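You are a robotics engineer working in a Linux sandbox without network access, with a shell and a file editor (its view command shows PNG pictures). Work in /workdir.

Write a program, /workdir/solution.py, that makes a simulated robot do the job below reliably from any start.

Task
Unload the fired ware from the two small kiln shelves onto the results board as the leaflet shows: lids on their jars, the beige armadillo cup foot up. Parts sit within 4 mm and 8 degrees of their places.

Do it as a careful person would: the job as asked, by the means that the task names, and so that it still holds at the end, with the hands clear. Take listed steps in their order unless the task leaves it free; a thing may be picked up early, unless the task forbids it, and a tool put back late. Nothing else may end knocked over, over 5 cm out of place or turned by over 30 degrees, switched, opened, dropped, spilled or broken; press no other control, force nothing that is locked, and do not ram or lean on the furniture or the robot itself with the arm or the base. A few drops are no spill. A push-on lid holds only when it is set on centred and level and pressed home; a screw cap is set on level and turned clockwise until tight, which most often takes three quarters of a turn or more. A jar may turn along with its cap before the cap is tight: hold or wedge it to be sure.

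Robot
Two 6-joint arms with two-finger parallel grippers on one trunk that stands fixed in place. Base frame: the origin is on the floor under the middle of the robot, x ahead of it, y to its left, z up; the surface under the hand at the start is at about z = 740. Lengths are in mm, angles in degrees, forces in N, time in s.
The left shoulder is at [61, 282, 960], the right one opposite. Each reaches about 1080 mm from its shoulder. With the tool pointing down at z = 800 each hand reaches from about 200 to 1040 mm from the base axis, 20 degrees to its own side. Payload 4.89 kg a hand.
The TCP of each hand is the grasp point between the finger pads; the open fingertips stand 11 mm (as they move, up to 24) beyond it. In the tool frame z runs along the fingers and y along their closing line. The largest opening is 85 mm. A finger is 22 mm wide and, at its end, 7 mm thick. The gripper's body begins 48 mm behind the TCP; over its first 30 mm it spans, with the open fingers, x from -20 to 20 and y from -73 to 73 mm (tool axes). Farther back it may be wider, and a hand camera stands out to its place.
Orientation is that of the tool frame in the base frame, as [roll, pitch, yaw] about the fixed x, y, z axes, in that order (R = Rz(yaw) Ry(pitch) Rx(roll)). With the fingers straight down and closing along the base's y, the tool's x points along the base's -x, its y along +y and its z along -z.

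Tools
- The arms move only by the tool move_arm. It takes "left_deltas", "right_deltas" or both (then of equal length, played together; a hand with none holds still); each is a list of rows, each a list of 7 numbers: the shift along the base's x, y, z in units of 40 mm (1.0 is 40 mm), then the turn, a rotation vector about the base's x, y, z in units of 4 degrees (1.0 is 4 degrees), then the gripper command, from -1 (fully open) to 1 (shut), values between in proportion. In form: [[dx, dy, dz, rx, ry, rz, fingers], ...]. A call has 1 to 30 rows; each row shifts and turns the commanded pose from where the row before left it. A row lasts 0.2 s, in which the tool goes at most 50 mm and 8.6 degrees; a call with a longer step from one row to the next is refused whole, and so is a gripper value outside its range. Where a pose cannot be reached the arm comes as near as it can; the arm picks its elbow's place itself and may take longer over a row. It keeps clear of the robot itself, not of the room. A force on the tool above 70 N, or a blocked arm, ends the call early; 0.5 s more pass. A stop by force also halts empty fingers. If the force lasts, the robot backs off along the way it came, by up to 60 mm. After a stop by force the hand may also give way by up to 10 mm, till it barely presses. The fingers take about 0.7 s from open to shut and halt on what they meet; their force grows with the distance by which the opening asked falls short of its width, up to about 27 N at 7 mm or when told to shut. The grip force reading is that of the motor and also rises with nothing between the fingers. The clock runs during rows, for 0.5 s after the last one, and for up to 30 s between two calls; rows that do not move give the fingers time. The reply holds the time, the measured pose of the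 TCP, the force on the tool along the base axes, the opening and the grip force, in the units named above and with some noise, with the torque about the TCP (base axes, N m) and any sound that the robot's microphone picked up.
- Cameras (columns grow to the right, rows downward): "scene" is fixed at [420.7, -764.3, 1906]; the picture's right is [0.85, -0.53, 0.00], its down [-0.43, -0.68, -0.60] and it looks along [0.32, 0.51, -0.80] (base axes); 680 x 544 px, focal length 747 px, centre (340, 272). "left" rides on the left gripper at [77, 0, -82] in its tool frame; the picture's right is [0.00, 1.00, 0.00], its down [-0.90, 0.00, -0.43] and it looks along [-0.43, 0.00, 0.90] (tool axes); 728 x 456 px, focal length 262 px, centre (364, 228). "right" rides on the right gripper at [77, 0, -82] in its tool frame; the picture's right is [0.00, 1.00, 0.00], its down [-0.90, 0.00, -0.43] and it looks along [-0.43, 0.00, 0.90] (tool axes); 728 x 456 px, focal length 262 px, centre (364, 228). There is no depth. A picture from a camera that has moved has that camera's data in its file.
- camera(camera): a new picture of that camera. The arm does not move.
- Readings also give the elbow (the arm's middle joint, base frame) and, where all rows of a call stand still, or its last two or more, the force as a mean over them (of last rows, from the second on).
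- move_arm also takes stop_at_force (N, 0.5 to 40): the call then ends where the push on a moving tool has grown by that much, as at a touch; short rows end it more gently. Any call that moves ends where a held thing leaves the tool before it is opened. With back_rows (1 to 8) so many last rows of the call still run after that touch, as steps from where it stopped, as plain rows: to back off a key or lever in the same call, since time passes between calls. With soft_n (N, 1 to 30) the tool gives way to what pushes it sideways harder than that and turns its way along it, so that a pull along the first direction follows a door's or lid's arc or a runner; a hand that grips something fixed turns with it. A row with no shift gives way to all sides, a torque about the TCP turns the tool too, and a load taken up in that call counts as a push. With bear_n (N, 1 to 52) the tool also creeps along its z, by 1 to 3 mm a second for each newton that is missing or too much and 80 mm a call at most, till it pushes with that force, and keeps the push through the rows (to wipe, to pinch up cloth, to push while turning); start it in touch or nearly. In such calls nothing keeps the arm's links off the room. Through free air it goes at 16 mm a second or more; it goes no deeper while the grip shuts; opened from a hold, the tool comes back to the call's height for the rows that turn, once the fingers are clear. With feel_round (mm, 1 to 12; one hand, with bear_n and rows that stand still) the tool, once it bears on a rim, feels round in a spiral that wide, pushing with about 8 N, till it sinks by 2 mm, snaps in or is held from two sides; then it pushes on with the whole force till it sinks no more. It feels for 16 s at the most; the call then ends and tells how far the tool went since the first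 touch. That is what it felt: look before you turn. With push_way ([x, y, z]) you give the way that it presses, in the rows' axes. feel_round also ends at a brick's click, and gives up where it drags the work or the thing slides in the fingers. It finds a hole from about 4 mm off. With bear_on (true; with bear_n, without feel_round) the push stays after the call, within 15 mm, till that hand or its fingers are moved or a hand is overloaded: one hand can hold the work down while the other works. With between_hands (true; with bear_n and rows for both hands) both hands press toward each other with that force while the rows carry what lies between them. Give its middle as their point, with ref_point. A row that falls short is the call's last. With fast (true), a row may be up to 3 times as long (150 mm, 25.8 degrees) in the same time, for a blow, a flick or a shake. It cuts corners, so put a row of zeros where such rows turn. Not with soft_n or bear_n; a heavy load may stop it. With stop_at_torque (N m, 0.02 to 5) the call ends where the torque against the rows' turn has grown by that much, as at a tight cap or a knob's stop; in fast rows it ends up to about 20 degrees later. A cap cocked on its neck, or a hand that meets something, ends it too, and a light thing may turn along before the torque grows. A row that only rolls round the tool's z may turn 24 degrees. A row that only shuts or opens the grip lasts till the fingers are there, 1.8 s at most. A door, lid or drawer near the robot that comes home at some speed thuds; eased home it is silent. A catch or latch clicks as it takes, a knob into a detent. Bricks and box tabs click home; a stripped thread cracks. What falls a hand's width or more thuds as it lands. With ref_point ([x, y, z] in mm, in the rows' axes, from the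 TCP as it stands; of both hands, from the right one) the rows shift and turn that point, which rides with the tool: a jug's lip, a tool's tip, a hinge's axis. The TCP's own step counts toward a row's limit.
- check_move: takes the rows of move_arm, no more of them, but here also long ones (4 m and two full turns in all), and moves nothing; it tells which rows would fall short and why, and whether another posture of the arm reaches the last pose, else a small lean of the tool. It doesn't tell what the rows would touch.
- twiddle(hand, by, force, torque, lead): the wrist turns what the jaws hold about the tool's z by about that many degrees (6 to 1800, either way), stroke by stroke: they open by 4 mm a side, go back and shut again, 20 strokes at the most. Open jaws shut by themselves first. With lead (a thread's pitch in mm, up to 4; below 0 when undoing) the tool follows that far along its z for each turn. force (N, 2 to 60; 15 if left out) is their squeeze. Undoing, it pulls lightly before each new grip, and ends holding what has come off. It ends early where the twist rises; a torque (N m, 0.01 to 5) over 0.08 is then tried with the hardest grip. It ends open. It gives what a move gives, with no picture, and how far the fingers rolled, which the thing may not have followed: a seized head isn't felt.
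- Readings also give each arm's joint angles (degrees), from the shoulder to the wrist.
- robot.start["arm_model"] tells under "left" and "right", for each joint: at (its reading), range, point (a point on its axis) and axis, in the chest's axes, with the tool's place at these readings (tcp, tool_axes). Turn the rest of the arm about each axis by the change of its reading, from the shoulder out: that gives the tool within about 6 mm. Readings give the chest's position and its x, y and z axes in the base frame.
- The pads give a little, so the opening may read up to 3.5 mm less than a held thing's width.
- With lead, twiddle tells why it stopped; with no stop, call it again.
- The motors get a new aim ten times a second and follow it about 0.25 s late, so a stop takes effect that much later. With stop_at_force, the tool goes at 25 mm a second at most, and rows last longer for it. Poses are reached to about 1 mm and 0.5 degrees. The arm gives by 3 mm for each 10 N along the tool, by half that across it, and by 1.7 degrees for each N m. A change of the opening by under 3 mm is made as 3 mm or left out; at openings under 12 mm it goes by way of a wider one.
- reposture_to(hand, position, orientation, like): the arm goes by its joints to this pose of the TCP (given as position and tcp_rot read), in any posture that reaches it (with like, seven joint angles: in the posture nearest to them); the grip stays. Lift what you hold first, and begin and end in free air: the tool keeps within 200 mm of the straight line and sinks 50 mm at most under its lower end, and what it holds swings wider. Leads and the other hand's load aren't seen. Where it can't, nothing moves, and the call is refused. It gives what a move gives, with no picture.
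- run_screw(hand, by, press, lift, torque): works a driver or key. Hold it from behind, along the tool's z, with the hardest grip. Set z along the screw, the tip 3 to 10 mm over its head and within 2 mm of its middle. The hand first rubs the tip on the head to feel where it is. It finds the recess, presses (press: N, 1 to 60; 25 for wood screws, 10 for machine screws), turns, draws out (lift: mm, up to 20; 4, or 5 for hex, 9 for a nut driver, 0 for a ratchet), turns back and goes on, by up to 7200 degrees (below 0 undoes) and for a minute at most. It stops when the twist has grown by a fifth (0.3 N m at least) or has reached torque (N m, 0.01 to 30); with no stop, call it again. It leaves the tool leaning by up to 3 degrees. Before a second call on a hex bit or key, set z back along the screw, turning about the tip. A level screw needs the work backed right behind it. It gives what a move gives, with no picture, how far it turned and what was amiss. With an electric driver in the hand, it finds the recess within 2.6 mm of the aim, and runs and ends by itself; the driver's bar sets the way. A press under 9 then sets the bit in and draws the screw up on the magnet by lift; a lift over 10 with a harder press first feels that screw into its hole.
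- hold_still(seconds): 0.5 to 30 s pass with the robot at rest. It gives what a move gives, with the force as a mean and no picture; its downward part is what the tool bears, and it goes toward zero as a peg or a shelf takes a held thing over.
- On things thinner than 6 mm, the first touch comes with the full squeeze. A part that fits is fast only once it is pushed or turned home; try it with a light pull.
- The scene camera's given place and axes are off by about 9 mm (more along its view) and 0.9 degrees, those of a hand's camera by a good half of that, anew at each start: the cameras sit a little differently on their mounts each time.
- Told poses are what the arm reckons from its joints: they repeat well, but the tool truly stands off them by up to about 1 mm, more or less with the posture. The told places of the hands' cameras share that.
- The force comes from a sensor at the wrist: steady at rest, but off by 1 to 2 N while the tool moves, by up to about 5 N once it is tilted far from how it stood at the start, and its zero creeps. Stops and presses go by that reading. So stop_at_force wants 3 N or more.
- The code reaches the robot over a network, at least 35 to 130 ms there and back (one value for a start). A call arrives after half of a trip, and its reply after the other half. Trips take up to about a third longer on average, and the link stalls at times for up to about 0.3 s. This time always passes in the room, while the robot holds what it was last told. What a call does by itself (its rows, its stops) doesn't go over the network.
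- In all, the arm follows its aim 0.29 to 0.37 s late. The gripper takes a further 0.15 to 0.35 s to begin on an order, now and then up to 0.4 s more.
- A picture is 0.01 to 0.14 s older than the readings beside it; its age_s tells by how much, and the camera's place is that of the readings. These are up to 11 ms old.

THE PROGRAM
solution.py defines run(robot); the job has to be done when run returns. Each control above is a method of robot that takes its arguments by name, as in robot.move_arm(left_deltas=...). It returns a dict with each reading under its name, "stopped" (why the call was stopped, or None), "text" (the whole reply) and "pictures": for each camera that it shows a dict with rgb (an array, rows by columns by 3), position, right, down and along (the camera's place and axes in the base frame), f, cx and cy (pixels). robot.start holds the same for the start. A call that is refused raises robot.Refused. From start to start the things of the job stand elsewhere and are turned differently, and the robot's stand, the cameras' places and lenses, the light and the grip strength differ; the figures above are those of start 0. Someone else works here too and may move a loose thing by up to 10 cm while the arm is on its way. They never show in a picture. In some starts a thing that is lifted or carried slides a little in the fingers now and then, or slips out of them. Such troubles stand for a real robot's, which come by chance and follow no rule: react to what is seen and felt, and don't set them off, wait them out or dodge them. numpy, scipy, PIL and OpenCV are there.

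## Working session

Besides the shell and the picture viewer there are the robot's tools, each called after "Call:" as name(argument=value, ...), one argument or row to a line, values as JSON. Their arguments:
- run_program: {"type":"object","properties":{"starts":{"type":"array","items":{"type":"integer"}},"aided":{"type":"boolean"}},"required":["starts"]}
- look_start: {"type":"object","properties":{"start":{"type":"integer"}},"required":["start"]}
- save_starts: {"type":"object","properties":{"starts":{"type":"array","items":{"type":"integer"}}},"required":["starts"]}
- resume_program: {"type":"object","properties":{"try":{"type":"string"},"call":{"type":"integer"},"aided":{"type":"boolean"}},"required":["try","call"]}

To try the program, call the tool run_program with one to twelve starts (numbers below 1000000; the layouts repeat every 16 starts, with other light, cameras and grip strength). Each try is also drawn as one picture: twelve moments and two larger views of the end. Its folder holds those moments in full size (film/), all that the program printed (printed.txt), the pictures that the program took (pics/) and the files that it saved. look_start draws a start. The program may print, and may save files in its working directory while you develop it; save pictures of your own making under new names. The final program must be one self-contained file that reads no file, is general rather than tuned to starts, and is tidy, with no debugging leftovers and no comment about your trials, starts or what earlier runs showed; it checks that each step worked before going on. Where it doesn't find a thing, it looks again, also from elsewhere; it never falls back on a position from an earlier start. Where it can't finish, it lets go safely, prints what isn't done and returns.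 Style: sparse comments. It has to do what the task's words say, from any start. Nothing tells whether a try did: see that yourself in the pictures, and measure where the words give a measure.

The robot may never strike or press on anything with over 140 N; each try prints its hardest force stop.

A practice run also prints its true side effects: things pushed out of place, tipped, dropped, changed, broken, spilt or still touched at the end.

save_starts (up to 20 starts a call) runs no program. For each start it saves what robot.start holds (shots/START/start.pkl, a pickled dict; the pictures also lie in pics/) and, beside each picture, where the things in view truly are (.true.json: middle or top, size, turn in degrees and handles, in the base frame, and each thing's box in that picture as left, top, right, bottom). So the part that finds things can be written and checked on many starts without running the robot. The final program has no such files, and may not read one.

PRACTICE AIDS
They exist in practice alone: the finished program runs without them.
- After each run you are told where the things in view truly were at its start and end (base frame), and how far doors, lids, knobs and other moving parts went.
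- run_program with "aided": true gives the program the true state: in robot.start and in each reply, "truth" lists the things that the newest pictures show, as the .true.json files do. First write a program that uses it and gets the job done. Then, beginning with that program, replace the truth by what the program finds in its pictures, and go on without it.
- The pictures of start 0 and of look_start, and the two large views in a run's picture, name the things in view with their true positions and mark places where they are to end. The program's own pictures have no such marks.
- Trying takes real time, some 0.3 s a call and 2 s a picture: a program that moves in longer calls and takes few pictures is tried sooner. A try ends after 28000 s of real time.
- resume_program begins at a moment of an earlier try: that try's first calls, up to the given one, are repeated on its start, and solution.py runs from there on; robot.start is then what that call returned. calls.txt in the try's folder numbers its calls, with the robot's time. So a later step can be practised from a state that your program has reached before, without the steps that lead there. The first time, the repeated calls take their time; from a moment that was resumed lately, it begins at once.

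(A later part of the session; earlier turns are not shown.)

View /workdir/tmp/m.png

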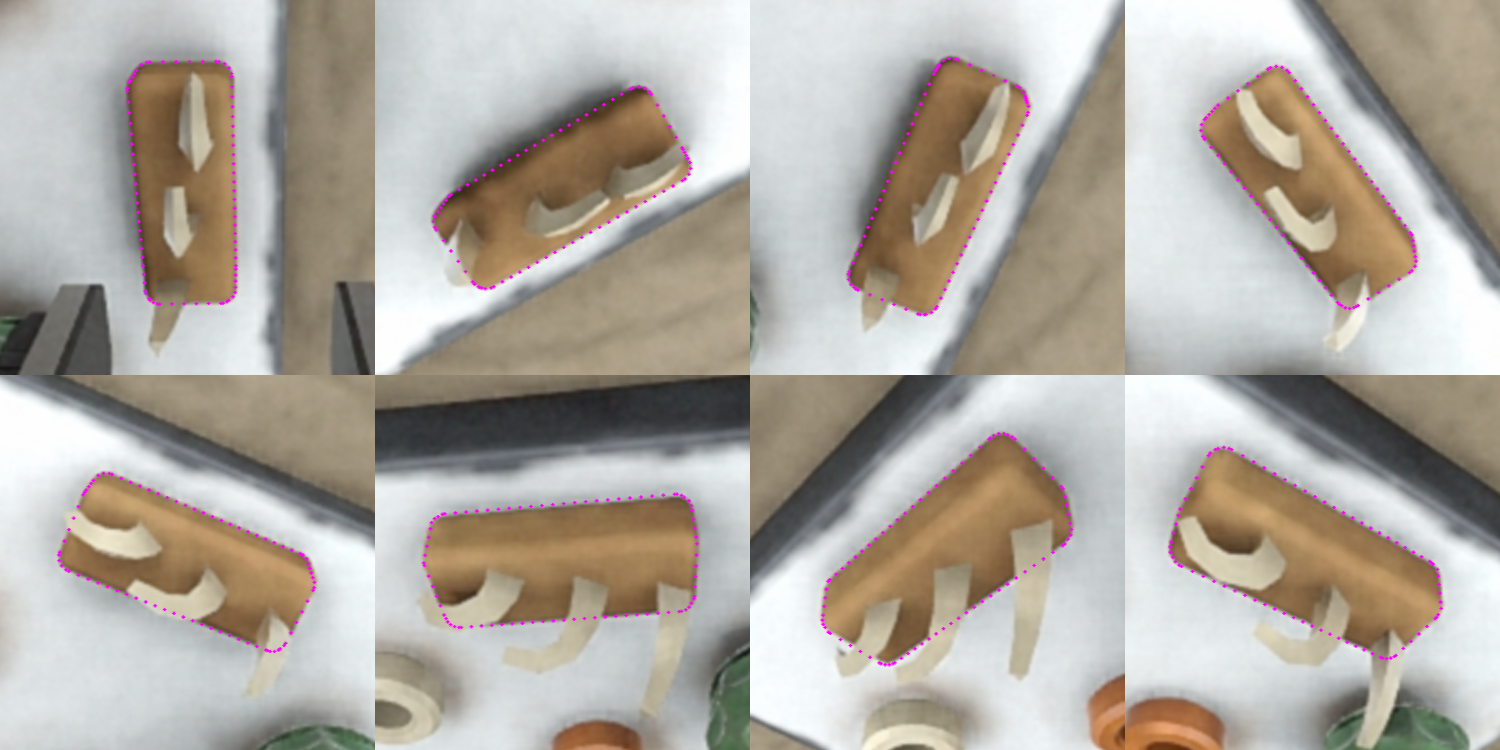

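Call:
run_program(
  starts=[1,2,3,4,5,6,7,8,9,10,11,12],
  aided=true,
)

```text
start 1: the program ran to its end; ended at 51 s after 32 calls; force stops 0; side effects: none; picture: runs/006_start1/film.png
truly, at the start (base frame, mm): results board middle [812.0, -52.0, 763.0], turned -94.0 degrees; armadillo cup middle [830.0, -360.0, 787.0], turned -80.0 degrees; armadillo cup middle [841.0, 371.0, 787.0], turned -93.0 degrees; armadillo cup middle [745.0, 245.0, 787.0], turned -93.0 degrees; armadillo cup middle [919.0, -344.0, 787.0], turned -80.0 degrees; spice jar middle [935.0, 236.0, 792.0], turned -93.0 degrees; spice jar lid middle [941.0, -472.0, 781.0], turned -170.0 degrees; spice jar middle [1017.0, -327.0, 792.0], turned -80.0 degrees; spice jar lid middle [840.0, 241.0, 781.0], turned 177.0 degrees; spice jar middle [1040.0, -455.0, 792.0], turned -80.0 degrees; spice jar lid middle [751.0, 375.0, 781.0], turned 177.0 degrees; posy vase middle [941.0, 366.0, 806.0], turned -93.0 degrees; posy vase middle [979.0, -399.0, 806.0], turned -80.0 degrees; draw ring middle [853.0, -488.0, 772.0], turned -80.0 degrees; draw ring middle [793.0, 308.0, 772.0], turned -93.0 degrees; draw ring middle [886.0, -416.0, 772.0], turned -80.0 degrees
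truly, at the end (base frame, mm): results board middle [812.0, -52.0, 763.0], turned -94.0 degrees; armadillo cup middle [830.0, -360.0, 787.0], turned -80.0 degrees; armadillo cup middle [841.0, 371.0, 787.0], turned -93.0 degrees; armadillo cup middle [745.0, 245.0, 787.0], turned -93.0 degrees; armadillo cup middle [919.0, -344.0, 787.0], turned -80.0 degrees; spice jar middle [935.0, 236.0, 792.0], turned -93.0 degrees; spice jar lid middle [941.0, -472.0, 781.0], turned -170.0 degrees; spice jar middle [1017.0, -327.0, 792.0], turned -80.0 degrees; spice jar lid middle [840.0, 241.0, 781.0], turned 177.0 degrees; spice jar middle [1040.0, -455.0, 792.0], turned -80.0 degrees; spice jar lid middle [751.0, 375.0, 781.0], turned 177.0 degrees; posy vase middle [941.0, 366.0, 806.0], turned -93.0 degrees; posy vase middle [979.0, -399.0, 806.0], turned -80.0 degrees; draw ring middle [853.0, -488.0, 772.0], turned -80.0 degrees; draw ring middle [793.0, 308.0, 772.0], turned -93.0 degrees; draw ring middle [886.0, -416.0, 772.0], turned -80.0 degrees

start 2: the program ran to its end; ended at 53 s after 32 calls; force stops 0; side effects: none; picture: runs/006_start2/film.png
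truly, at the start (base frame, mm): results board middle [839.0, 44.0, 763.0], turned -98.0 degrees; armadillo cup middle [762.0, -255.0, 787.0], turned -86.0 degrees; armadillo cup middle [934.0, 463.0, 787.0], turned -93.0 degrees; armadillo cup middle [836.0, 339.0, 787.0], turned -93.0 degrees; armadillo cup middle [852.0, -248.0, 787.0], turned -86.0 degrees; spice jar middle [1026.0, 328.0, 792.0], turned -93.0 degrees; spice jar lid middle [862.0, -378.0, 781.0], turned -176.0 degrees; spice jar middle [951.0, -240.0, 792.0], turned -86.0 degrees; spice jar lid middle [931.0, 333.0, 781.0], turned 177.0 degrees; spice jar middle [961.0, -370.0, 792.0], turned -86.0 degrees; spice jar lid middle [844.0, 468.0, 781.0], turned 177.0 degrees; posy vase middle [1034.0, 457.0, 806.0], turned -93.0 degrees; posy vase middle [906.0, -309.0, 806.0], turned -86.0 degrees; draw ring middle [772.0, -385.0, 772.0], turned -86.0 degrees; draw ring middle [885.0, 401.0, 772.0], turned -93.0 degrees; draw ring middle [812.0, -316.0, 772.0], turned -86.0 degrees
truly, at the end (base frame, mm): results board middle [839.0, 44.0, 763.0], turned -98.0 degrees; armadillo cup middle [762.0, -255.0, 787.0], turned -86.0 degrees; armadillo cup middle [934.0, 463.0, 787.0], turned -93.0 degrees; armadillo cup middle [836.0, 339.0, 787.0], turned -93.0 degrees; armadillo cup middle [852.0, -248.0, 787.0], turned -86.0 degrees; spice jar middle [1026.0, 328.0, 792.0], turned -93.0 degrees; spice jar lid middle [862.0, -378.0, 781.0], turned -176.0 degrees; spice jar middle [951.0, -240.0, 792.0], turned -86.0 degrees; spice jar lid middle [931.0, 333.0, 781.0], turned 177.0 degrees; spice jar middle [961.0, -370.0, 792.0], turned -86.0 degrees; spice jar lid middle [844.0, 468.0, 781.0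], turned 177.0 degrees; posy vase middle [1034.0, 457.0, 806.0], turned -93.0 degrees; posy vase middle [906.0, -309.0, 806.0], turned -86.0 degrees; draw ring middle [772.0, -385.0, 772.0], turned -86.0 degrees; draw ring middle [885.0, 401.0, 772.0], turned -93.0 degrees; draw ring middle [812.0, -316.0, 772.0], turned -86.0 degrees

start 3: the program ran to its end; ended at 52 s after 32 calls; force stops 0; side effects: none; picture: runs/006_start3/film.png
truly, at the start (base frame, mm): results board middle [787.0, -17.0, 763.0], turned -102.0 degrees; armadillo cup middle [702.0, -304.0, 787.0], turned -88.0 degrees; armadillo cup middle [790.0, 437.0, 787.0], turned -93.0 degrees; armadillo cup middle [693.0, 312.0, 787.0], turned -93.0 degrees; armadillo cup middle [792.0, -301.0, 787.0], turned -88.0 degrees; spice jar middle [882.0, 301.0, 792.0], turned -93.0 degrees; spice jar lid middle [796.0, -431.0, 781.0], turned -178.0 degrees; spice jar middle [892.0, -298.0, 792.0], turned -88.0 degrees; spice jar lid middle [788.0, 307.0, 781.0], turned 177.0 degrees; spice jar middle [896.0, -427.0, 792.0], turned -88.0 degrees; spice jar lid middle [700.0, 441.0, 781.0], turned 177.0 degrees; posy vase middle [889.0, 431.0, 806.0], turned -93.0 degrees; posy vase middle [844.0, -364.0, 806.0], turned -88.0 degrees; draw ring middle [706.0, -434.0, 772.0], turned -88.0 degrees; draw ring middle [741.0, 374.0, 772.0], turned -93.0 degrees; draw ring middle [749.0, -367.0, 772.0], turned -88.0 degrees
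truly, at the end (base frame, mm): results board middle [787.0, -17.0, 763.0], turned -102.0 degrees; armadillo cup middle [702.0, -304.0, 787.0], turned -88.0 degrees; armadillo cup middle [790.0, 437.0, 787.0], turned -93.0 degrees; armadillo cup middle [693.0, 312.0, 787.0], turned -93.0 degrees; armadillo cup middle [792.0, -301.0, 787.0], turned -88.0 degrees; spice jar middle [882.0, 301.0, 792.0], turned -93.0 degrees; spice jar lid middle [796.0, -431.0, 781.0], turned -178.0 degrees; spice jar middle [892.0, -298.0, 792.0], turned -88.0 degrees; spice jar lid middle [788.0, 307.0, 781.0], turned 177.0 degrees; spice jar middle [896.0, -427.0, 792.0], turned -88.0 degrees; spice jar lid middle [700.0, 441.0, 781.0], turned 177.0 degrees; posy vase middle [889.0, 431.0, 806.0], turned -93.0 degrees; posy vase middle [844.0, -364.0, 806.0], turned -88.0 degrees; draw ring middle [706.0, -434.0, 772.0], turned -88.0 degrees; draw ring middle [741.0, 374.0, 772.0], turned -93.0 degrees; draw ring middle [749.0, -367.0, 772.0], turned -88.0 degrees

start 4: the program ran to its end; ended at 51 s after 32 calls; force stops 0; side effects: none; picture: runs/006_start4/film.png
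truly, at the start (base frame, mm): results board middle [849.0, 12.0, 763.0], turned -97.0 degrees; armadillo cup middle [809.0, -294.0, 787.0], turned -101.0 degrees; armadillo cup middle [883.0, 439.0, 787.0], turned -99.0 degrees; armadillo cup middle [773.0, 326.0, 787.0], turned -99.0 degrees; armadillo cup middle [898.0, -311.0, 787.0], turned -101.0 degrees; spice jar middle [961.0, 295.0, 792.0], turned -99.0 degrees; spice jar lid middle [872.0, -439.0, 781.0], turned 169.0 degrees; spice jar middle [996.0, -331.0, 792.0], turned -101.0 degrees; spice jar lid middle [867.0, 310.0, 781.0], turned 171.0 degrees; spice jar middle [970.0, -458.0, 792.0], turned -101.0 degrees; spice jar lid middle [794.0, 454.0, 781.0], turned 171.0 degrees; posy vase middle [982.0, 423.0, 806.0], turned -99.0 degrees; posy vase middle [934.0, -385.0, 806.0], turned -101.0 degrees; draw ring middle [784.0, -421.0, 772.0], turned -101.0 degrees; draw ring middle [828.0, 382.0, 772.0], turned -99.0 degrees; draw ring middle [841.0, -366.0, 772.0], turned -101.0 degrees
truly, at the end (base frame, mm): results board middle [849.0, 12.0, 763.0], turned -97.0 degrees; armadillo cup middle [809.0, -294.0, 787.0], turned -101.0 degrees; armadillo cup middle [883.0, 439.0, 787.0], turned -99.0 degrees; armadillo cup middle [773.0, 326.0, 787.0], turned -99.0 degrees; armadillo cup middle [898.0, -311.0, 787.0], turned -101.0 degrees; spice jar middle [961.0, 295.0, 792.0], turned -99.0 degrees; spice jar lid middle [872.0, -439.0, 781.0], turned 169.0 degrees; spice jar middle [996.0, -331.0, 792.0], turned -101.0 degrees; spice jar lid middle [867.0, 310.0, 781.0], turned 171.0 degrees; spice jar middle [970.0, -458.0, 792.0], turned -101.0 degrees; spice jar lid middle [794.0, 454.0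, 781.0], turned 171.0 degrees; posy vase middle [982.0, 423.0, 806.0], turned -99.0 degrees; posy vase middle [934.0, -385.0, 806.0], turned -101.0 degrees; draw ring middle [784.0, -421.0, 772.0], turned -101.0 degrees; draw ring middle [828.0, 382.0, 772.0], turned -99.0 degrees; draw ring middle [841.0, -366.0, 772.0], turned -101.0 degrees

start 5: the program ran to its end; ended at 54 s after 32 calls; force stops 0; side effects: none; picture: runs/006_start5/film.png
truly, at the start (base frame, mm): results board middle [851.0, -104.0, 763.0], turned -91.0 degrees; armadillo cup middle [744.0, -388.0, 787.0], turned -103.0 degrees; armadillo cup middle [814.0, 329.0, 787.0], turned -74.0 degrees; armadillo cup middle [765.0, 179.0, 787.0], turned -74.0 degrees; armadillo cup middle [832.0, -408.0, 787.0], turned -103.0 degrees; spice jar middle [947.0, 233.0, 792.0], turned -74.0 degrees; spice jar lid middle [804.0, -534.0, 781.0], turned 167.0 degrees; spice jar middle [930.0, -429.0, 792.0], turned -103.0 degrees; spice jar lid middle [856.0, 206.0, 781.0], turned -164.0 degrees; spice jar middle [901.0, -556.0, 792.0], turned -103.0 degrees; spice jar lid middle [728.0, 303.0, 781.0], turned -164.0 degrees; posy vase middle [910.0, 357.0, 806.0], turned -74.0 degrees; posy vase middle [867.0, -482.0, 806.0], turned -103.0 degrees; draw ring middle [716.0, -515.0, 772.0], turned -103.0 degrees; draw ring middle [789.0, 254.0, 772.0], turned -74.0 degrees; draw ring middle [774.0, -461.0, 772.0], turned -103.0 degrees
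truly, at the end (base frame, mm): results board middle [851.0, -104.0, 763.0], turned -91.0 degrees; armadillo cup middle [744.0, -388.0, 787.0], turned -103.0 degrees; armadillo cup middle [814.0, 329.0, 787.0], turned -74.0 degrees; armadillo cup middle [765.0, 179.0, 787.0], turned -74.0 degrees; armadillo cup middle [832.0, -408.0, 787.0], turned -103.0 degrees; spice jar middle [947.0, 233.0, 792.0], turned -74.0 degrees; spice jar lid middle [804.0, -534.0, 781.0], turned 167.0 degrees; spice jar middle [930.0, -429.0, 792.0], turned -103.0 degrees; spice jar lid middle [856.0, 206.0, 781.0], turned -164.0 degrees; spice jar middle [901.0, -556.0, 792.0], turned -103.0 degrees; spice jar lid middle [728.0, 303.0, 781.0], turned -164.0 degrees; posy vase middle [910.0, 357.0, 806.0], turned -74.0 degrees; posy vase middle [867.0, -482.0, 806.0], turned -103.0 degrees; draw ring middle [716.0, -515.0, 772.0], turned -103.0 degrees; draw ring middle [789.0, 254.0, 772.0], turned -74.0 degrees; draw ring middle [774.0, -461.0, 772.0], turned -103.0 degrees

start 6: the program ran to its end; ended at 50 s after 32 calls; force stops 0; side effects: none; picture: runs/006_start6/film.png
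truly, at the start (base frame, mm): results board middle [840.0, 73.0, 763.0], turned -90.0 degrees; armadillo cup middle [713.0, -250.0, 787.0], turned -87.0 degrees; armadillo cup middle [824.0, 497.0, 787.0], turned -84.0 degrees; armadillo cup middle [748.0, 358.0, 787.0], turned -84.0 degrees; armadillo cup middle [802.0, -245.0, 787.0], turned -87.0 degrees; spice jar middle [937.0, 378.0, 792.0], turned -84.0 degrees; spice jar lid middle [809.0, -375.0, 781.0], turned -177.0 degrees; spice jar middle [902.0, -240.0, 792.0], turned -87.0 degrees; spice jar lid middle [843.0, 368.0, 781.0], turned -174.0 degrees; spice jar middle [909.0, -370.0, 792.0], turned -87.0 degrees; spice jar lid middle [735.0, 488.0, 781.0], turned -174.0 degrees; posy vase middle [924.0, 507.0, 806.0], turned -84.0 degrees; posy vase middle [856.0, -308.0, 806.0], turned -87.0 degrees; draw ring middle [719.0, -380.0, 772.0], turned -87.0 degrees; draw ring middle [786.0, 427.0, 772.0], turned -84.0 degrees; draw ring middle [761.0, -313.0, 772.0], turned -87.0 degrees
truly, at the end (base frame, mm): results board middle [840.0, 73.0, 763.0], turned -90.0 degrees; armadillo cup middle [713.0, -250.0, 787.0], turned -87.0 degrees; armadillo cup middle [824.0, 497.0, 787.0], turned -84.0 degrees; armadillo cup middle [748.0, 358.0, 787.0], turned -84.0 degrees; armadillo cup middle [802.0, -245.0, 787.0], turned -87.0 degrees; spice jar middle [937.0, 378.0, 792.0], turned -84.0 degrees; spice jar lid middle [809.0, -375.0, 781.0], turned -177.0 degrees; spice jar middle [902.0, -240.0, 792.0], turned -87.0 degrees; spice jar lid middle [843.0, 368.0, 781.0], turned -174.0 degrees; spice jar middle [909.0, -370.0, 792.0], turned -87.0 degrees; spice jar lid middle [735.0, 488.0, 781.0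], turned -174.0 degrees; posy vase middle [924.0, 507.0, 806.0], turned -84.0 degrees; posy vase middle [856.0, -308.0, 806.0], turned -87.0 degrees; draw ring middle [719.0, -380.0, 772.0], turned -87.0 degrees; draw ring middle [786.0, 427.0, 772.0], turned -84.0 degrees; draw ring middle [761.0, -313.0, 772.0], turned -87.0 degrees

start 7: the program ran to its end; ended at 50 s after 32 calls; force stops 0; side effects: none; picture: runs/006_start7/film.png
truly, at the start (base frame, mm): results board middle [763.0, -23.0, 763.0], turned -93.0 degrees; armadillo cup middle [782.0, -362.0, 787.0], turned -90.0 degrees; armadillo cup middle [867.0, 393.0, 787.0], turned -98.0 degrees; armadillo cup middle [759.0, 278.0, 787.0], turned -98.0 degrees; armadillo cup middle [872.0, -361.0, 787.0], turned -90.0 degrees; spice jar middle [947.0, 250.0, 792.0], turned -98.0 degrees; spice jar lid middle [872.0, -491.0, 781.0], turned -180.0 degrees; spice jar middle [972.0, -361.0, 792.0], turned -90.0 degrees; spice jar lid middle [853.0, 264.0, 781.0], turned 172.0 degrees; spice jar middle [972.0, -491.0, 792.0], turned -90.0 degrees; spice jar lid middle [778.0, 406.0, 781.0], turned 172.0 degrees; posy vase middle [966.0, 379.0, 806.0], turned -98.0 degrees; posy vase middle [922.0, -426.0, 806.0], turned -90.0 degrees; draw ring middle [782.0, -492.0, 772.0], turned -90.0 degrees; draw ring middle [813.0, 335.0, 772.0], turned -98.0 degrees; draw ring middle [827.0, -427.0, 772.0], turned -90.0 degrees
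truly, at the end (base frame, mm): results board middle [763.0, -23.0, 763.0], turned -93.0 degrees; armadillo cup middle [782.0, -362.0, 787.0], turned -90.0 degrees; armadillo cup middle [867.0, 393.0, 787.0], turned -98.0 degrees; armadillo cup middle [759.0, 278.0, 787.0], turned -98.0 degrees; armadillo cup middle [872.0, -361.0, 787.0], turned -90.0 degrees; spice jar middle [947.0, 250.0, 792.0], turned -98.0 degrees; spice jar lid middle [872.0, -491.0, 781.0], turned -180.0 degrees; spice jar middle [972.0, -361.0, 792.0], turned -90.0 degrees; spice jar lid middle [853.0, 264.0, 781.0], turned 172.0 degrees; spice jar middle [972.0, -491.0, 792.0], turned -90.0 degrees; spice jar lid middle [778.0, 406.0, 781.0], turned 172.0 degrees; posy vase middle [966.0, 379.0, 806.0], turned -98.0 degrees; posy vase middle [922.0, -426.0, 806.0], turned -90.0 degrees; draw ring middle [782.0, -492.0, 772.0], turned -90.0 degrees; draw ring middle [813.0, 335.0, 772.0], turned -98.0 degrees; draw ring middle [827.0, -427.0, 772.0], turned -90.0 degrees

start 8: the program ran to its end; ended at 50 s after 32 calls; force stops 0; side effects: none; picture: runs/006_start8/film.png
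truly, at the start (base frame, mm): results board middle [854.0, 41.0, 763.0], turned -85.0 degrees; armadillo cup middle [792.0, -250.0, 787.0], turned -102.0 degrees; armadillo cup middle [836.0, 476.0, 787.0], turned -113.0 degrees; armadillo cup middle [703.0, 391.0, 787.0], turned -113.0 degrees; armadillo cup middle [880.0, -268.0, 787.0], turned -102.0 degrees; spice jar middle [878.0, 318.0, 792.0], turned -113.0 degrees; spice jar lid middle [854.0, -395.0, 781.0], turned 168.0 degrees; spice jar middle [978.0, -288.0, 792.0], turned -102.0 degrees; spice jar lid middle [791.0, 354.0, 781.0], turned 157.0 degrees; spice jar middle [952.0, -416.0, 792.0], turned -102.0 degrees; spice jar lid middle [753.0, 511.0, 781.0], turned 157.0 degrees; posy vase middle [928.0, 438.0, 806.0], turned -113.0 degrees; posy vase middle [916.0, -342.0, 806.0], turned -102.0 degrees; draw ring middle [766.0, -377.0, 772.0], turned -102.0 degrees; draw ring middle [769.0, 433.0, 772.0], turned -113.0 degrees; draw ring middle [823.0, -322.0, 772.0], turned -102.0 degrees
truly, at the end (base frame, mm): results board middle [854.0, 41.0, 763.0], turned -85.0 degrees; armadillo cup middle [792.0, -250.0, 787.0], turned -102.0 degrees; armadillo cup middle [836.0, 476.0, 787.0], turned -113.0 degrees; armadillo cup middle [703.0, 391.0, 787.0], turned -113.0 degrees; armadillo cup middle [880.0, -268.0, 787.0], turned -102.0 degrees; spice jar middle [878.0, 318.0, 792.0], turned -113.0 degrees; spice jar lid middle [854.0, -395.0, 781.0], turned 168.0 degrees; spice jar middle [978.0, -288.0, 792.0], turned -102.0 degrees; spice jar lid middle [791.0, 354.0, 781.0], turned 157.0 degrees; spice jar middle [952.0, -416.0, 792.0], turned -102.0 degrees; spice jar lid middle [753.0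, 511.0, 781.0], turned 157.0 degrees; posy vase middle [928.0, 438.0, 806.0], turned -113.0 degrees; posy vase middle [916.0, -342.0, 806.0], turned -102.0 degrees; draw ring middle [766.0, -377.0, 772.0], turned -102.0 degrees; draw ring middle [769.0, 433.0, 772.0], turned -113.0 degrees; draw ring middle [823.0, -322.0, 772.0], turned -102.0 degrees

start 9: the program ran to its end; ended at 50 s after 32 calls; force stops 0; side effects: none; picture: runs/006_start9/film.png
truly, at the start (base frame, mm): results board middle [854.0, 50.0, 763.0], turned -89.0 degrees; armadillo cup middle [743.0, -288.0, 787.0], turned -74.0 degrees; armadillo cup middle [827.0, 456.0, 787.0], turned -98.0 degrees; armadillo cup middle [719.0, 341.0, 787.0], turned -98.0 degrees; armadillo cup middle [830.0, -263.0, 787.0], turned -74.0 degrees; spice jar middle [907.0, 313.0, 792.0], turned -98.0 degrees; spice jar lid middle [866.0, -388.0, 781.0], turned -164.0 degrees; spice jar middle [926.0, -235.0, 792.0], turned -74.0 degrees; spice jar lid middle [813.0, 327.0, 781.0], turned 172.0 degrees; spice jar middle [962.0, -360.0, 792.0], turned -74.0 degrees; spice jar lid middle [738.0, 470.0, 781.0], turned 172.0 degrees; posy vase middle [926.0, 442.0, 806.0], turned -98.0 degrees; posy vase middle [896.0, -311.0, 806.0], turned -74.0 degrees; draw ring middle [780.0, -413.0, 772.0], turned -74.0 degrees; draw ring middle [773.0, 399.0, 772.0], turned -98.0 degrees; draw ring middle [805.0, -338.0, 772.0], turned -74.0 degrees
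truly, at the end (base frame, mm): results board middle [854.0, 50.0, 763.0], turned -89.0 degrees; armadillo cup middle [743.0, -288.0, 787.0], turned -74.0 degrees; armadillo cup middle [827.0, 456.0, 787.0], turned -98.0 degrees; armadillo cup middle [719.0, 341.0, 787.0], turned -98.0 degrees; armadillo cup middle [830.0, -263.0, 787.0], turned -74.0 degrees; spice jar middle [907.0, 313.0, 792.0], turned -98.0 degrees; spice jar lid middle [866.0, -388.0, 781.0], turned -164.0 degrees; spice jar middle [926.0, -235.0, 792.0], turned -74.0 degrees; spice jar lid middle [813.0, 327.0, 781.0], turned 172.0 degrees; spice jar middle [962.0, -360.0, 792.0], turned -74.0 degrees; spice jar lid middle [738.0, 470.0, 781.0], turned 172.0 degrees; posy vase middle [926.0, 442.0, 806.0], turned -98.0 degrees; posy vase middle [896.0, -311.0, 806.0], turned -74.0 degrees; draw ring middle [780.0, -413.0, 772.0], turned -74.0 degrees; draw ring middle [773.0, 399.0, 772.0], turned -98.0 degrees; draw ring middle [805.0, -338.0, 772.0], turned -74.0 degrees

start 10: the program ran to its end; ended at 49 s after 32 calls; force stops 0; side effects: none; picture: runs/006_start10/film.png
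truly, at the start (base frame, mm): results board middle [833.0, -77.0, 763.0], turned -94.0 degrees; armadillo cup middle [711.0, -390.0, 787.0], turned -85.0 degrees; armadillo cup middle [859.0, 348.0, 787.0], turned -82.0 degrees; armadillo cup middle [788.0, 207.0, 787.0], turned -82.0 degrees; armadillo cup middle [801.0, -382.0, 787.0], turned -85.0 degrees; spice jar middle [976.0, 233.0, 792.0], turned -82.0 degrees; spice jar lid middle [812.0, -512.0, 781.0], turned -175.0 degrees; spice jar middle [900.0, -374.0, 792.0], turned -85.0 degrees; spice jar lid middle [882.0, 220.0, 781.0], turned -172.0 degrees; spice jar middle [911.0, -503.0, 792.0], turned -85.0 degrees; spice jar lid middle [770.0, 336.0, 781.0], turned -172.0 degrees; posy vase middle [958.0, 362.0, 806.0], turned -82.0 degrees; posy vase middle [856.0, -443.0, 806.0], turned -85.0 degrees; draw ring middle [722.0, -520.0, 772.0], turned -85.0 degrees; draw ring middle [824.0, 277.0, 772.0], turned -82.0 degrees; draw ring middle [761.0, -451.0, 772.0], turned -85.0 degrees
truly, at the end (base frame, mm): results board middle [833.0, -77.0, 763.0], turned -94.0 degrees; armadillo cup middle [711.0, -390.0, 787.0], turned -85.0 degrees; armadillo cup middle [859.0, 348.0, 787.0], turned -82.0 degrees; armadillo cup middle [788.0, 207.0, 787.0], turned -82.0 degrees; armadillo cup middle [801.0, -382.0, 787.0], turned -85.0 degrees; spice jar middle [976.0, 233.0, 792.0], turned -82.0 degrees; spice jar lid middle [812.0, -512.0, 781.0], turned -175.0 degrees; spice jar middle [900.0, -374.0, 792.0], turned -85.0 degrees; spice jar lid middle [882.0, 220.0, 781.0], turned -172.0 degrees; spice jar middle [911.0, -503.0, 792.0], turned -85.0 degrees; spice jar lid middle [770.0, 336.0, 781.0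], turned -172.0 degrees; posy vase middle [958.0, 362.0, 806.0], turned -82.0 degrees; posy vase middle [856.0, -443.0, 806.0], turned -85.0 degrees; draw ring middle [722.0, -520.0, 772.0], turned -85.0 degrees; draw ring middle [824.0, 277.0, 772.0], turned -82.0 degrees; draw ring middle [761.0, -451.0, 772.0], turned -85.0 degrees

start 11: the program ran to its end; ended at 52 s after 32 calls; force stops 0; side effects: none; picture: runs/006_start11/film.png
truly, at the start (base frame, mm): results board middle [796.0, -67.0, 763.0], turned -89.0 degrees; armadillo cup middle [824.0, -353.0, 787.0], turned -107.0 degrees; armadillo cup middle [867.0, 387.0, 787.0], turned -102.0 degrees; armadillo cup middle [751.0, 279.0, 787.0], turned -102.0 degrees; armadillo cup middle [910.0, -379.0, 787.0], turned -107.0 degrees; spice jar middle [937.0, 239.0, 792.0], turned -102.0 degrees; spice jar lid middle [872.0, -504.0, 781.0], turned 163.0 degrees; spice jar middle [1006.0, -408.0, 792.0], turned -107.0 degrees; spice jar lid middle [844.0, 259.0, 781.0], turned 168.0 degrees; spice jar middle [968.0, -533.0, 792.0], turned -107.0 degrees; spice jar lid middle [779.0, 406.0, 781.0], turned 168.0 degrees; posy vase middle [964.0, 366.0, 806.0], turned -102.0 degrees; posy vase middle [939.0, -456.0, 806.0], turned -107.0 degrees; draw ring middle [786.0, -478.0, 772.0], turned -107.0 degrees; draw ring middle [809.0, 333.0, 772.0], turned -102.0 degrees; draw ring middle [848.0, -429.0, 772.0], turned -107.0 degrees
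truly, at the end (base frame, mm): results board middle [796.0, -67.0, 763.0], turned -89.0 degrees; armadillo cup middle [824.0, -353.0, 787.0], turned -107.0 degrees; armadillo cup middle [867.0, 387.0, 787.0], turned -102.0 degrees; armadillo cup middle [751.0, 279.0, 787.0], turned -102.0 degrees; armadillo cup middle [910.0, -379.0, 787.0], turned -107.0 degrees; spice jar middle [937.0, 239.0, 792.0], turned -102.0 degrees; spice jar lid middle [872.0, -504.0, 781.0], turned 163.0 degrees; spice jar middle [1006.0, -408.0, 792.0], turned -107.0 degrees; spice jar lid middle [844.0, 259.0, 781.0], turned 168.0 degrees; spice jar middle [968.0, -533.0, 792.0], turned -107.0 degrees; spice jar lid middle [779.0, 406.0, 781.0], turned 168.0 degrees; posy vase middle [964.0, 366.0, 806.0], turned -102.0 degrees; posy vase middle [939.0, -456.0, 806.0], turned -107.0 degrees; draw ring middle [786.0, -478.0, 772.0], turned -107.0 degrees; draw ring middle [809.0, 333.0, 772.0], turned -102.0 degrees; draw ring middle [848.0, -429.0, 772.0], turned -107.0 degrees

start 12: the program ran to its end; ended at 51 s after 32 calls; force stops 0; side effects: none; picture: runs/006_start12/film.png
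truly, at the start (base frame, mm): results board middle [859.0, -85.0, 763.0], turned -85.0 degrees; armadillo cup middle [782.0, -427.0, 787.0], turned -78.0 degrees; armadillo cup middle [831.0, 333.0, 787.0], turned -101.0 degrees; armadillo cup middle [717.0, 224.0, 787.0], turned -101.0 degrees; armadillo cup middle [870.0, -409.0, 787.0], turned -78.0 degrees; spice jar middle [903.0, 186.0, 792.0], turned -101.0 degrees; spice jar lid middle [897.0, -536.0, 781.0], turned -168.0 degrees; spice jar middle [968.0, -388.0, 792.0], turned -78.0 degrees; spice jar lid middle [810.0, 205.0, 781.0], turned 169.0 degrees; spice jar middle [995.0, -516.0, 792.0], turned -78.0 degrees; spice jar lid middle [743.0, 351.0, 781.0], turned 169.0 degrees; posy vase middle [929.0, 314.0, 806.0], turned -101.0 degrees; posy vase middle [933.0, -462.0, 806.0], turned -78.0 degrees; draw ring middle [809.0, -554.0, 772.0], turned -78.0 degrees; draw ring middle [774.0, 279.0, 772.0], turned -101.0 degrees; draw ring middle [840.0, -481.0, 772.0], turned -78.0 degrees
truly, at the end (base frame, mm): results board middle [859.0, -85.0, 763.0], turned -85.0 degrees; armadillo cup middle [782.0, -427.0, 787.0], turned -78.0 degrees; armadillo cup middle [831.0, 333.0, 787.0], turned -101.0 degrees; armadillo cup middle [717.0, 224.0, 787.0], turned -101.0 degrees; armadillo cup middle [870.0, -409.0, 787.0], turned -78.0 degrees; spice jar middle [903.0, 186.0, 792.0], turned -101.0 degrees; spice jar lid middle [897.0, -536.0, 781.0], turned -168.0 degrees; spice jar middle [968.0, -388.0, 792.0], turned -78.0 degrees; spice jar lid middle [810.0, 205.0, 781.0], turned 169.0 degrees; spice jar middle [995.0, -516.0, 792.0], turned -78.0 degrees; spice jar lid middle [743.0, 351.0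, 781.0], turned 169.0 degrees; posy vase middle [929.0, 314.0, 806.0], turned -101.0 degrees; posy vase middle [933.0, -462.0, 806.0], turned -78.0 degrees; draw ring middle [809.0, -554.0, 772.0], turned -78.0 degrees; draw ring middle [774.0, 279.0, 772.0], turned -101.0 degrees; draw ring middle [840.0, -481.0, 772.0], turned -78.0 degrees
```

```bash
cd /workdir; ls; ls src dev runs; cat src/10_base.py src/20_shapes.py
```

```text
dev
pics
runs
shots
solution.py
src
start0
tmp
dev:
ba.py
lib.py
mini.py
refine.py
util.py

runs:
002_start0
003_start0
004_start0
005_start0
006_start1
006_start10
006_start11
006_start12
006_start2
006_start3
006_start4
006_start5
006_start6
006_start7
006_start8
006_start9

src:
10_base.py
20_shapes.py
30_view.py
"""Unloads two kiln shelves onto the results board in the order of the leaflet.

Lengths are in mm and angles in degrees. A pose is a pair (position, axes) in the base frame.
"""
import itertools

import cv2
import numpy as np
from scipy.optimize import linear_sum_assignment
from scipy.spatial.transform import Rotation

UP = np.array([0.0, 0.0, 1.0])
SIDE = {"left": 1, "right": -1}
OTHER = {"left": "right", "right": "left"}


class Trouble(Exception):
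    """A step did not work out."""


def turn(vector):
    return Rotation.from_rotvec(np.radians(vector)).as_matrix()


def turn_of(axes):
    return np.degrees(Rotation.from_matrix(axes).as_rotvec())


def yawed(angle):
    c, s = np.cos(np.radians(angle)), np.sin(np.radians(angle))
    return np.array([[c, -s, 0], [s, c, 0], [0, 0, 1]])


def yaw_of(axes):
    return np.degrees(np.arctan2(axes[1, 0], axes[0, 0]))


def wrap(angle):
    return (angle + 180) % 360 - 180


def norm(vectors):
    return np.linalg.norm(vectors, axis=-1)


def angle_between(a, b):
    return np.degrees(np.arctan2(norm(np.cross(a, b)), a @ b))


def swing(a, b):
    """The shortest turn that takes direction a to direction b."""
    axis = np.cross(a, b)
    return axis / (norm(axis) + 1e-12) * angle_between(a, b)


def compose(a, b):
    return a[0] + a[1] @ b[0], a[1] @ b[1]


def inverse(pose):
    return -pose[1].T @ pose[0], pose[1].T


def shifted(pose, by):
    return pose[0] + by, pose[1]


def apply(pose, points):
    return points @ pose[1].T + pose[0]


def grid(*axes):
    return np.stack(np.meshgrid(*axes, indexing="ij"), -1).reshape(-1, len(axes))


class Shape:
    """An outline of (radius, height) pairs swept round an axis, or round a small rectangle."""

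    def __init__(self, outline, creases, glaze, core=(0, 0), extras=()):
        self.outline = np.array(outline, float)
        self.creases, self.glaze = list(creases), list(glaze)
        self.core = np.array(core, float)
        self.extras = np.array(extras, float).reshape(-1, 3)
        self.radius, self.height = self.outline.max(0)
        self.extent = self.radius + norm(self.core)
        self.middle = UP * self.height / 2
        step = np.roll(self.outline, -1, 0) - self.outline
        self.normals = np.c_[step[:, 1], -step[:, 0]] / (norm(step)[:, None] + 1e-9)
        angles = np.radians(np.arange(0, 360, 7.5) + 3.75)
        outward = np.c_[np.cos(angles), np.sin(angles)]
        centres = np.sign(outward) * self.core
        if self.core.any():
            stations = []
            for k in range(0, 48, 3):
                if k % 12 == 0:
                    count = int(norm(centres[k] - centres[k - 1]) / 2.5)
                    side = np.round(outward[k])
                    stations += [(c, side) for c in np.linspace(centres[k - 1], centres[k], count)]
                stations.append((centres[k + 1], outward[k + 1]))
            centres, outward = np.array(stations).transpose(1, 0, 2)
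        self.centres, self.outward = centres, outward
        self.skin = self.sweep(self.outline)
        solid = np.zeros((400, 240), np.uint8)
        both = [np.round((self.outline * [s, 1] + [40, 5]) * 4).astype(np.int32) for s in (1, -1)]
        solid = np.zeros((400, 320), np.uint8)
        for half in both:
            cv2.fillPoly(solid, [half], 1)
        self.solid = cv2.erode(solid, np.ones((3, 3), np.uint8))[:, 160:] > 0

    def sweep(self, outline):
        flat = self.centres[None] + outline[:, 0, None, None] * self.outward[None]
        return np.dstack([flat, np.broadcast_to(outline[:, 1, None], flat.shape[:2])])

    def radial(self, points):
        return norm(np.maximum(abs(points[..., :2]) - self.core, 0))

    def in_sight(self, points, eye):
        ray = (eye - points) / norm(eye - points)[:, None]
        probe = points[:, None] + ray[:, None] * np.arange(2, 2 * self.extent + self.height, 1.5)[:, None]
        r = np.minimum(self.radial(probe) * 4 + 0.5, 159).astype(int)
        z = np.clip((probe[..., 2] + 5) * 4 + 0.5, 0, 399).astype(int)
        return ~self.solid[z, r].any(1)

    def edges(self, eye):
        """Points and tangents of the outline and the creases that show from the eye."""
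        ahead = ((eye[:2] - self.centres) * self.outward).sum(1)
        r, z = self.outline.T[:, :, None]
        facing = self.normals[:, :1] * (ahead - r) + self.normals[:, 1:] * (eye[2] - z)
        front = facing > 0
        before = np.roll(front, 1, 0)
        shown = front != before
        shown[self.creases] = (front | before)[self.creases]
        shown[self.outline[:, 0] == 0] = False
        points = [self.skin[shown]]
        along = np.c_[-self.outward[:, 1], self.outward[:, 0], np.zeros(len(ahead))]
        tangents = [along[np.nonzero(shown)[1]]]
        for j, k in zip(*np.nonzero(front[:-1] != np.roll(front, -1, 1)[:-1])):
            after = (k + 1) % len(ahead)
            share = facing[j, k] / (facing[j, k] - facing[j, after])
            low, high = self.skin[j:j + 2, k] * (1 - share) + self.skin[j:j + 2, after] * share
            count = round(norm(high - low) / 3)
            if count and self.normals[j, 0] > 0:
                points.append(low + (high - low) * (np.arange(count)[:, None] + 0.5) / count)
                tangents.append(np.tile((high - low) / norm(high - low), (count, 1)))
        points, tangents = np.vstack(points), np.vstack(tangents)
        seen = self.in_sight(points, eye)
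        return points[seen], tangents[seen]

    def glazed(self, eye):
        """Points of the coloured surface that show from the eye."""
        rows = np.array(self.glaze)
        points = self.sweep((self.outline[rows] + self.outline[rows + 1]) / 2)[:, ::2]
        lean = self.normals[rows]
        normals = np.dstack([lean[:, 0, None, None] * self.outward[None, ::2],
                             np.broadcast_to(lean[:, 1, None], points.shape[:2])])
        points = points[((eye - points) * normals).sum(2) > 0.15 * norm(eye - points)]
        return points[self.in_sight(points, eye)]


JAR = Shape([(0, 0), (22, 0), (25, 5), (26.3, 12), (27, 25), (26.8, 38), (26, 48), (25.7, 53.5), (24.7, 55),
             (22.7, 55), (22, 53), (23, 25), (20, 6), (0, 6)], [7, 9], [2, 3, 4, 5, 10, 11])
LID = Shape([(16.5, 0), (20.5, 0), (20.5, 8), (28, 8), (28, 12), (26, 14.5), (20, 18.5), (12, 21), (7, 22), (7, 24),
             (10, 28), (9.5, 30), (7.5, 31.5), (0, 31.5), (0, 9), (16.5, 9)], [0, 1], [2, 3, 4, 5, 6, 12, 14])
VASE = Shape([(0, 0), (15, 0), (20, 7), (22.5, 20), (23, 30), (21.5, 45), (17, 60), (14.5, 70), (15, 80), (14, 81),
              (12, 81), (11.5, 70), (18, 30), (14, 6), (0, 6)], [8, 10], [2, 3, 4, 5, 6, 7, 9])
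CUP = Shape([(0, 2), (9, 2), (9.5, 0), (12.5, 0), (15, 4), (25, 10), (27.5, 15), (28.5, 25), (27, 35), (23.5, 44),
             (19.5, 44), (23, 25), (18, 11), (0, 9)], [2, 3, 9, 10], [5, 6, 7, 8, 9])
RING = Shape([(9, 1.5), (10.5, 0), (15, 0), (17.8, 2.5), (17.8, 12.5), (15, 15), (10.5, 15), (9, 13.5)],
             [0, 7], [1, 2, 3, 4, 5])
PACK = Shape([(0, 0), (1, 0), (3, 1), (4, 3), (4, 13), (3, 15), (1, 16), (0, 16)], [], [3, 4, 5], core=(28, 8))
```

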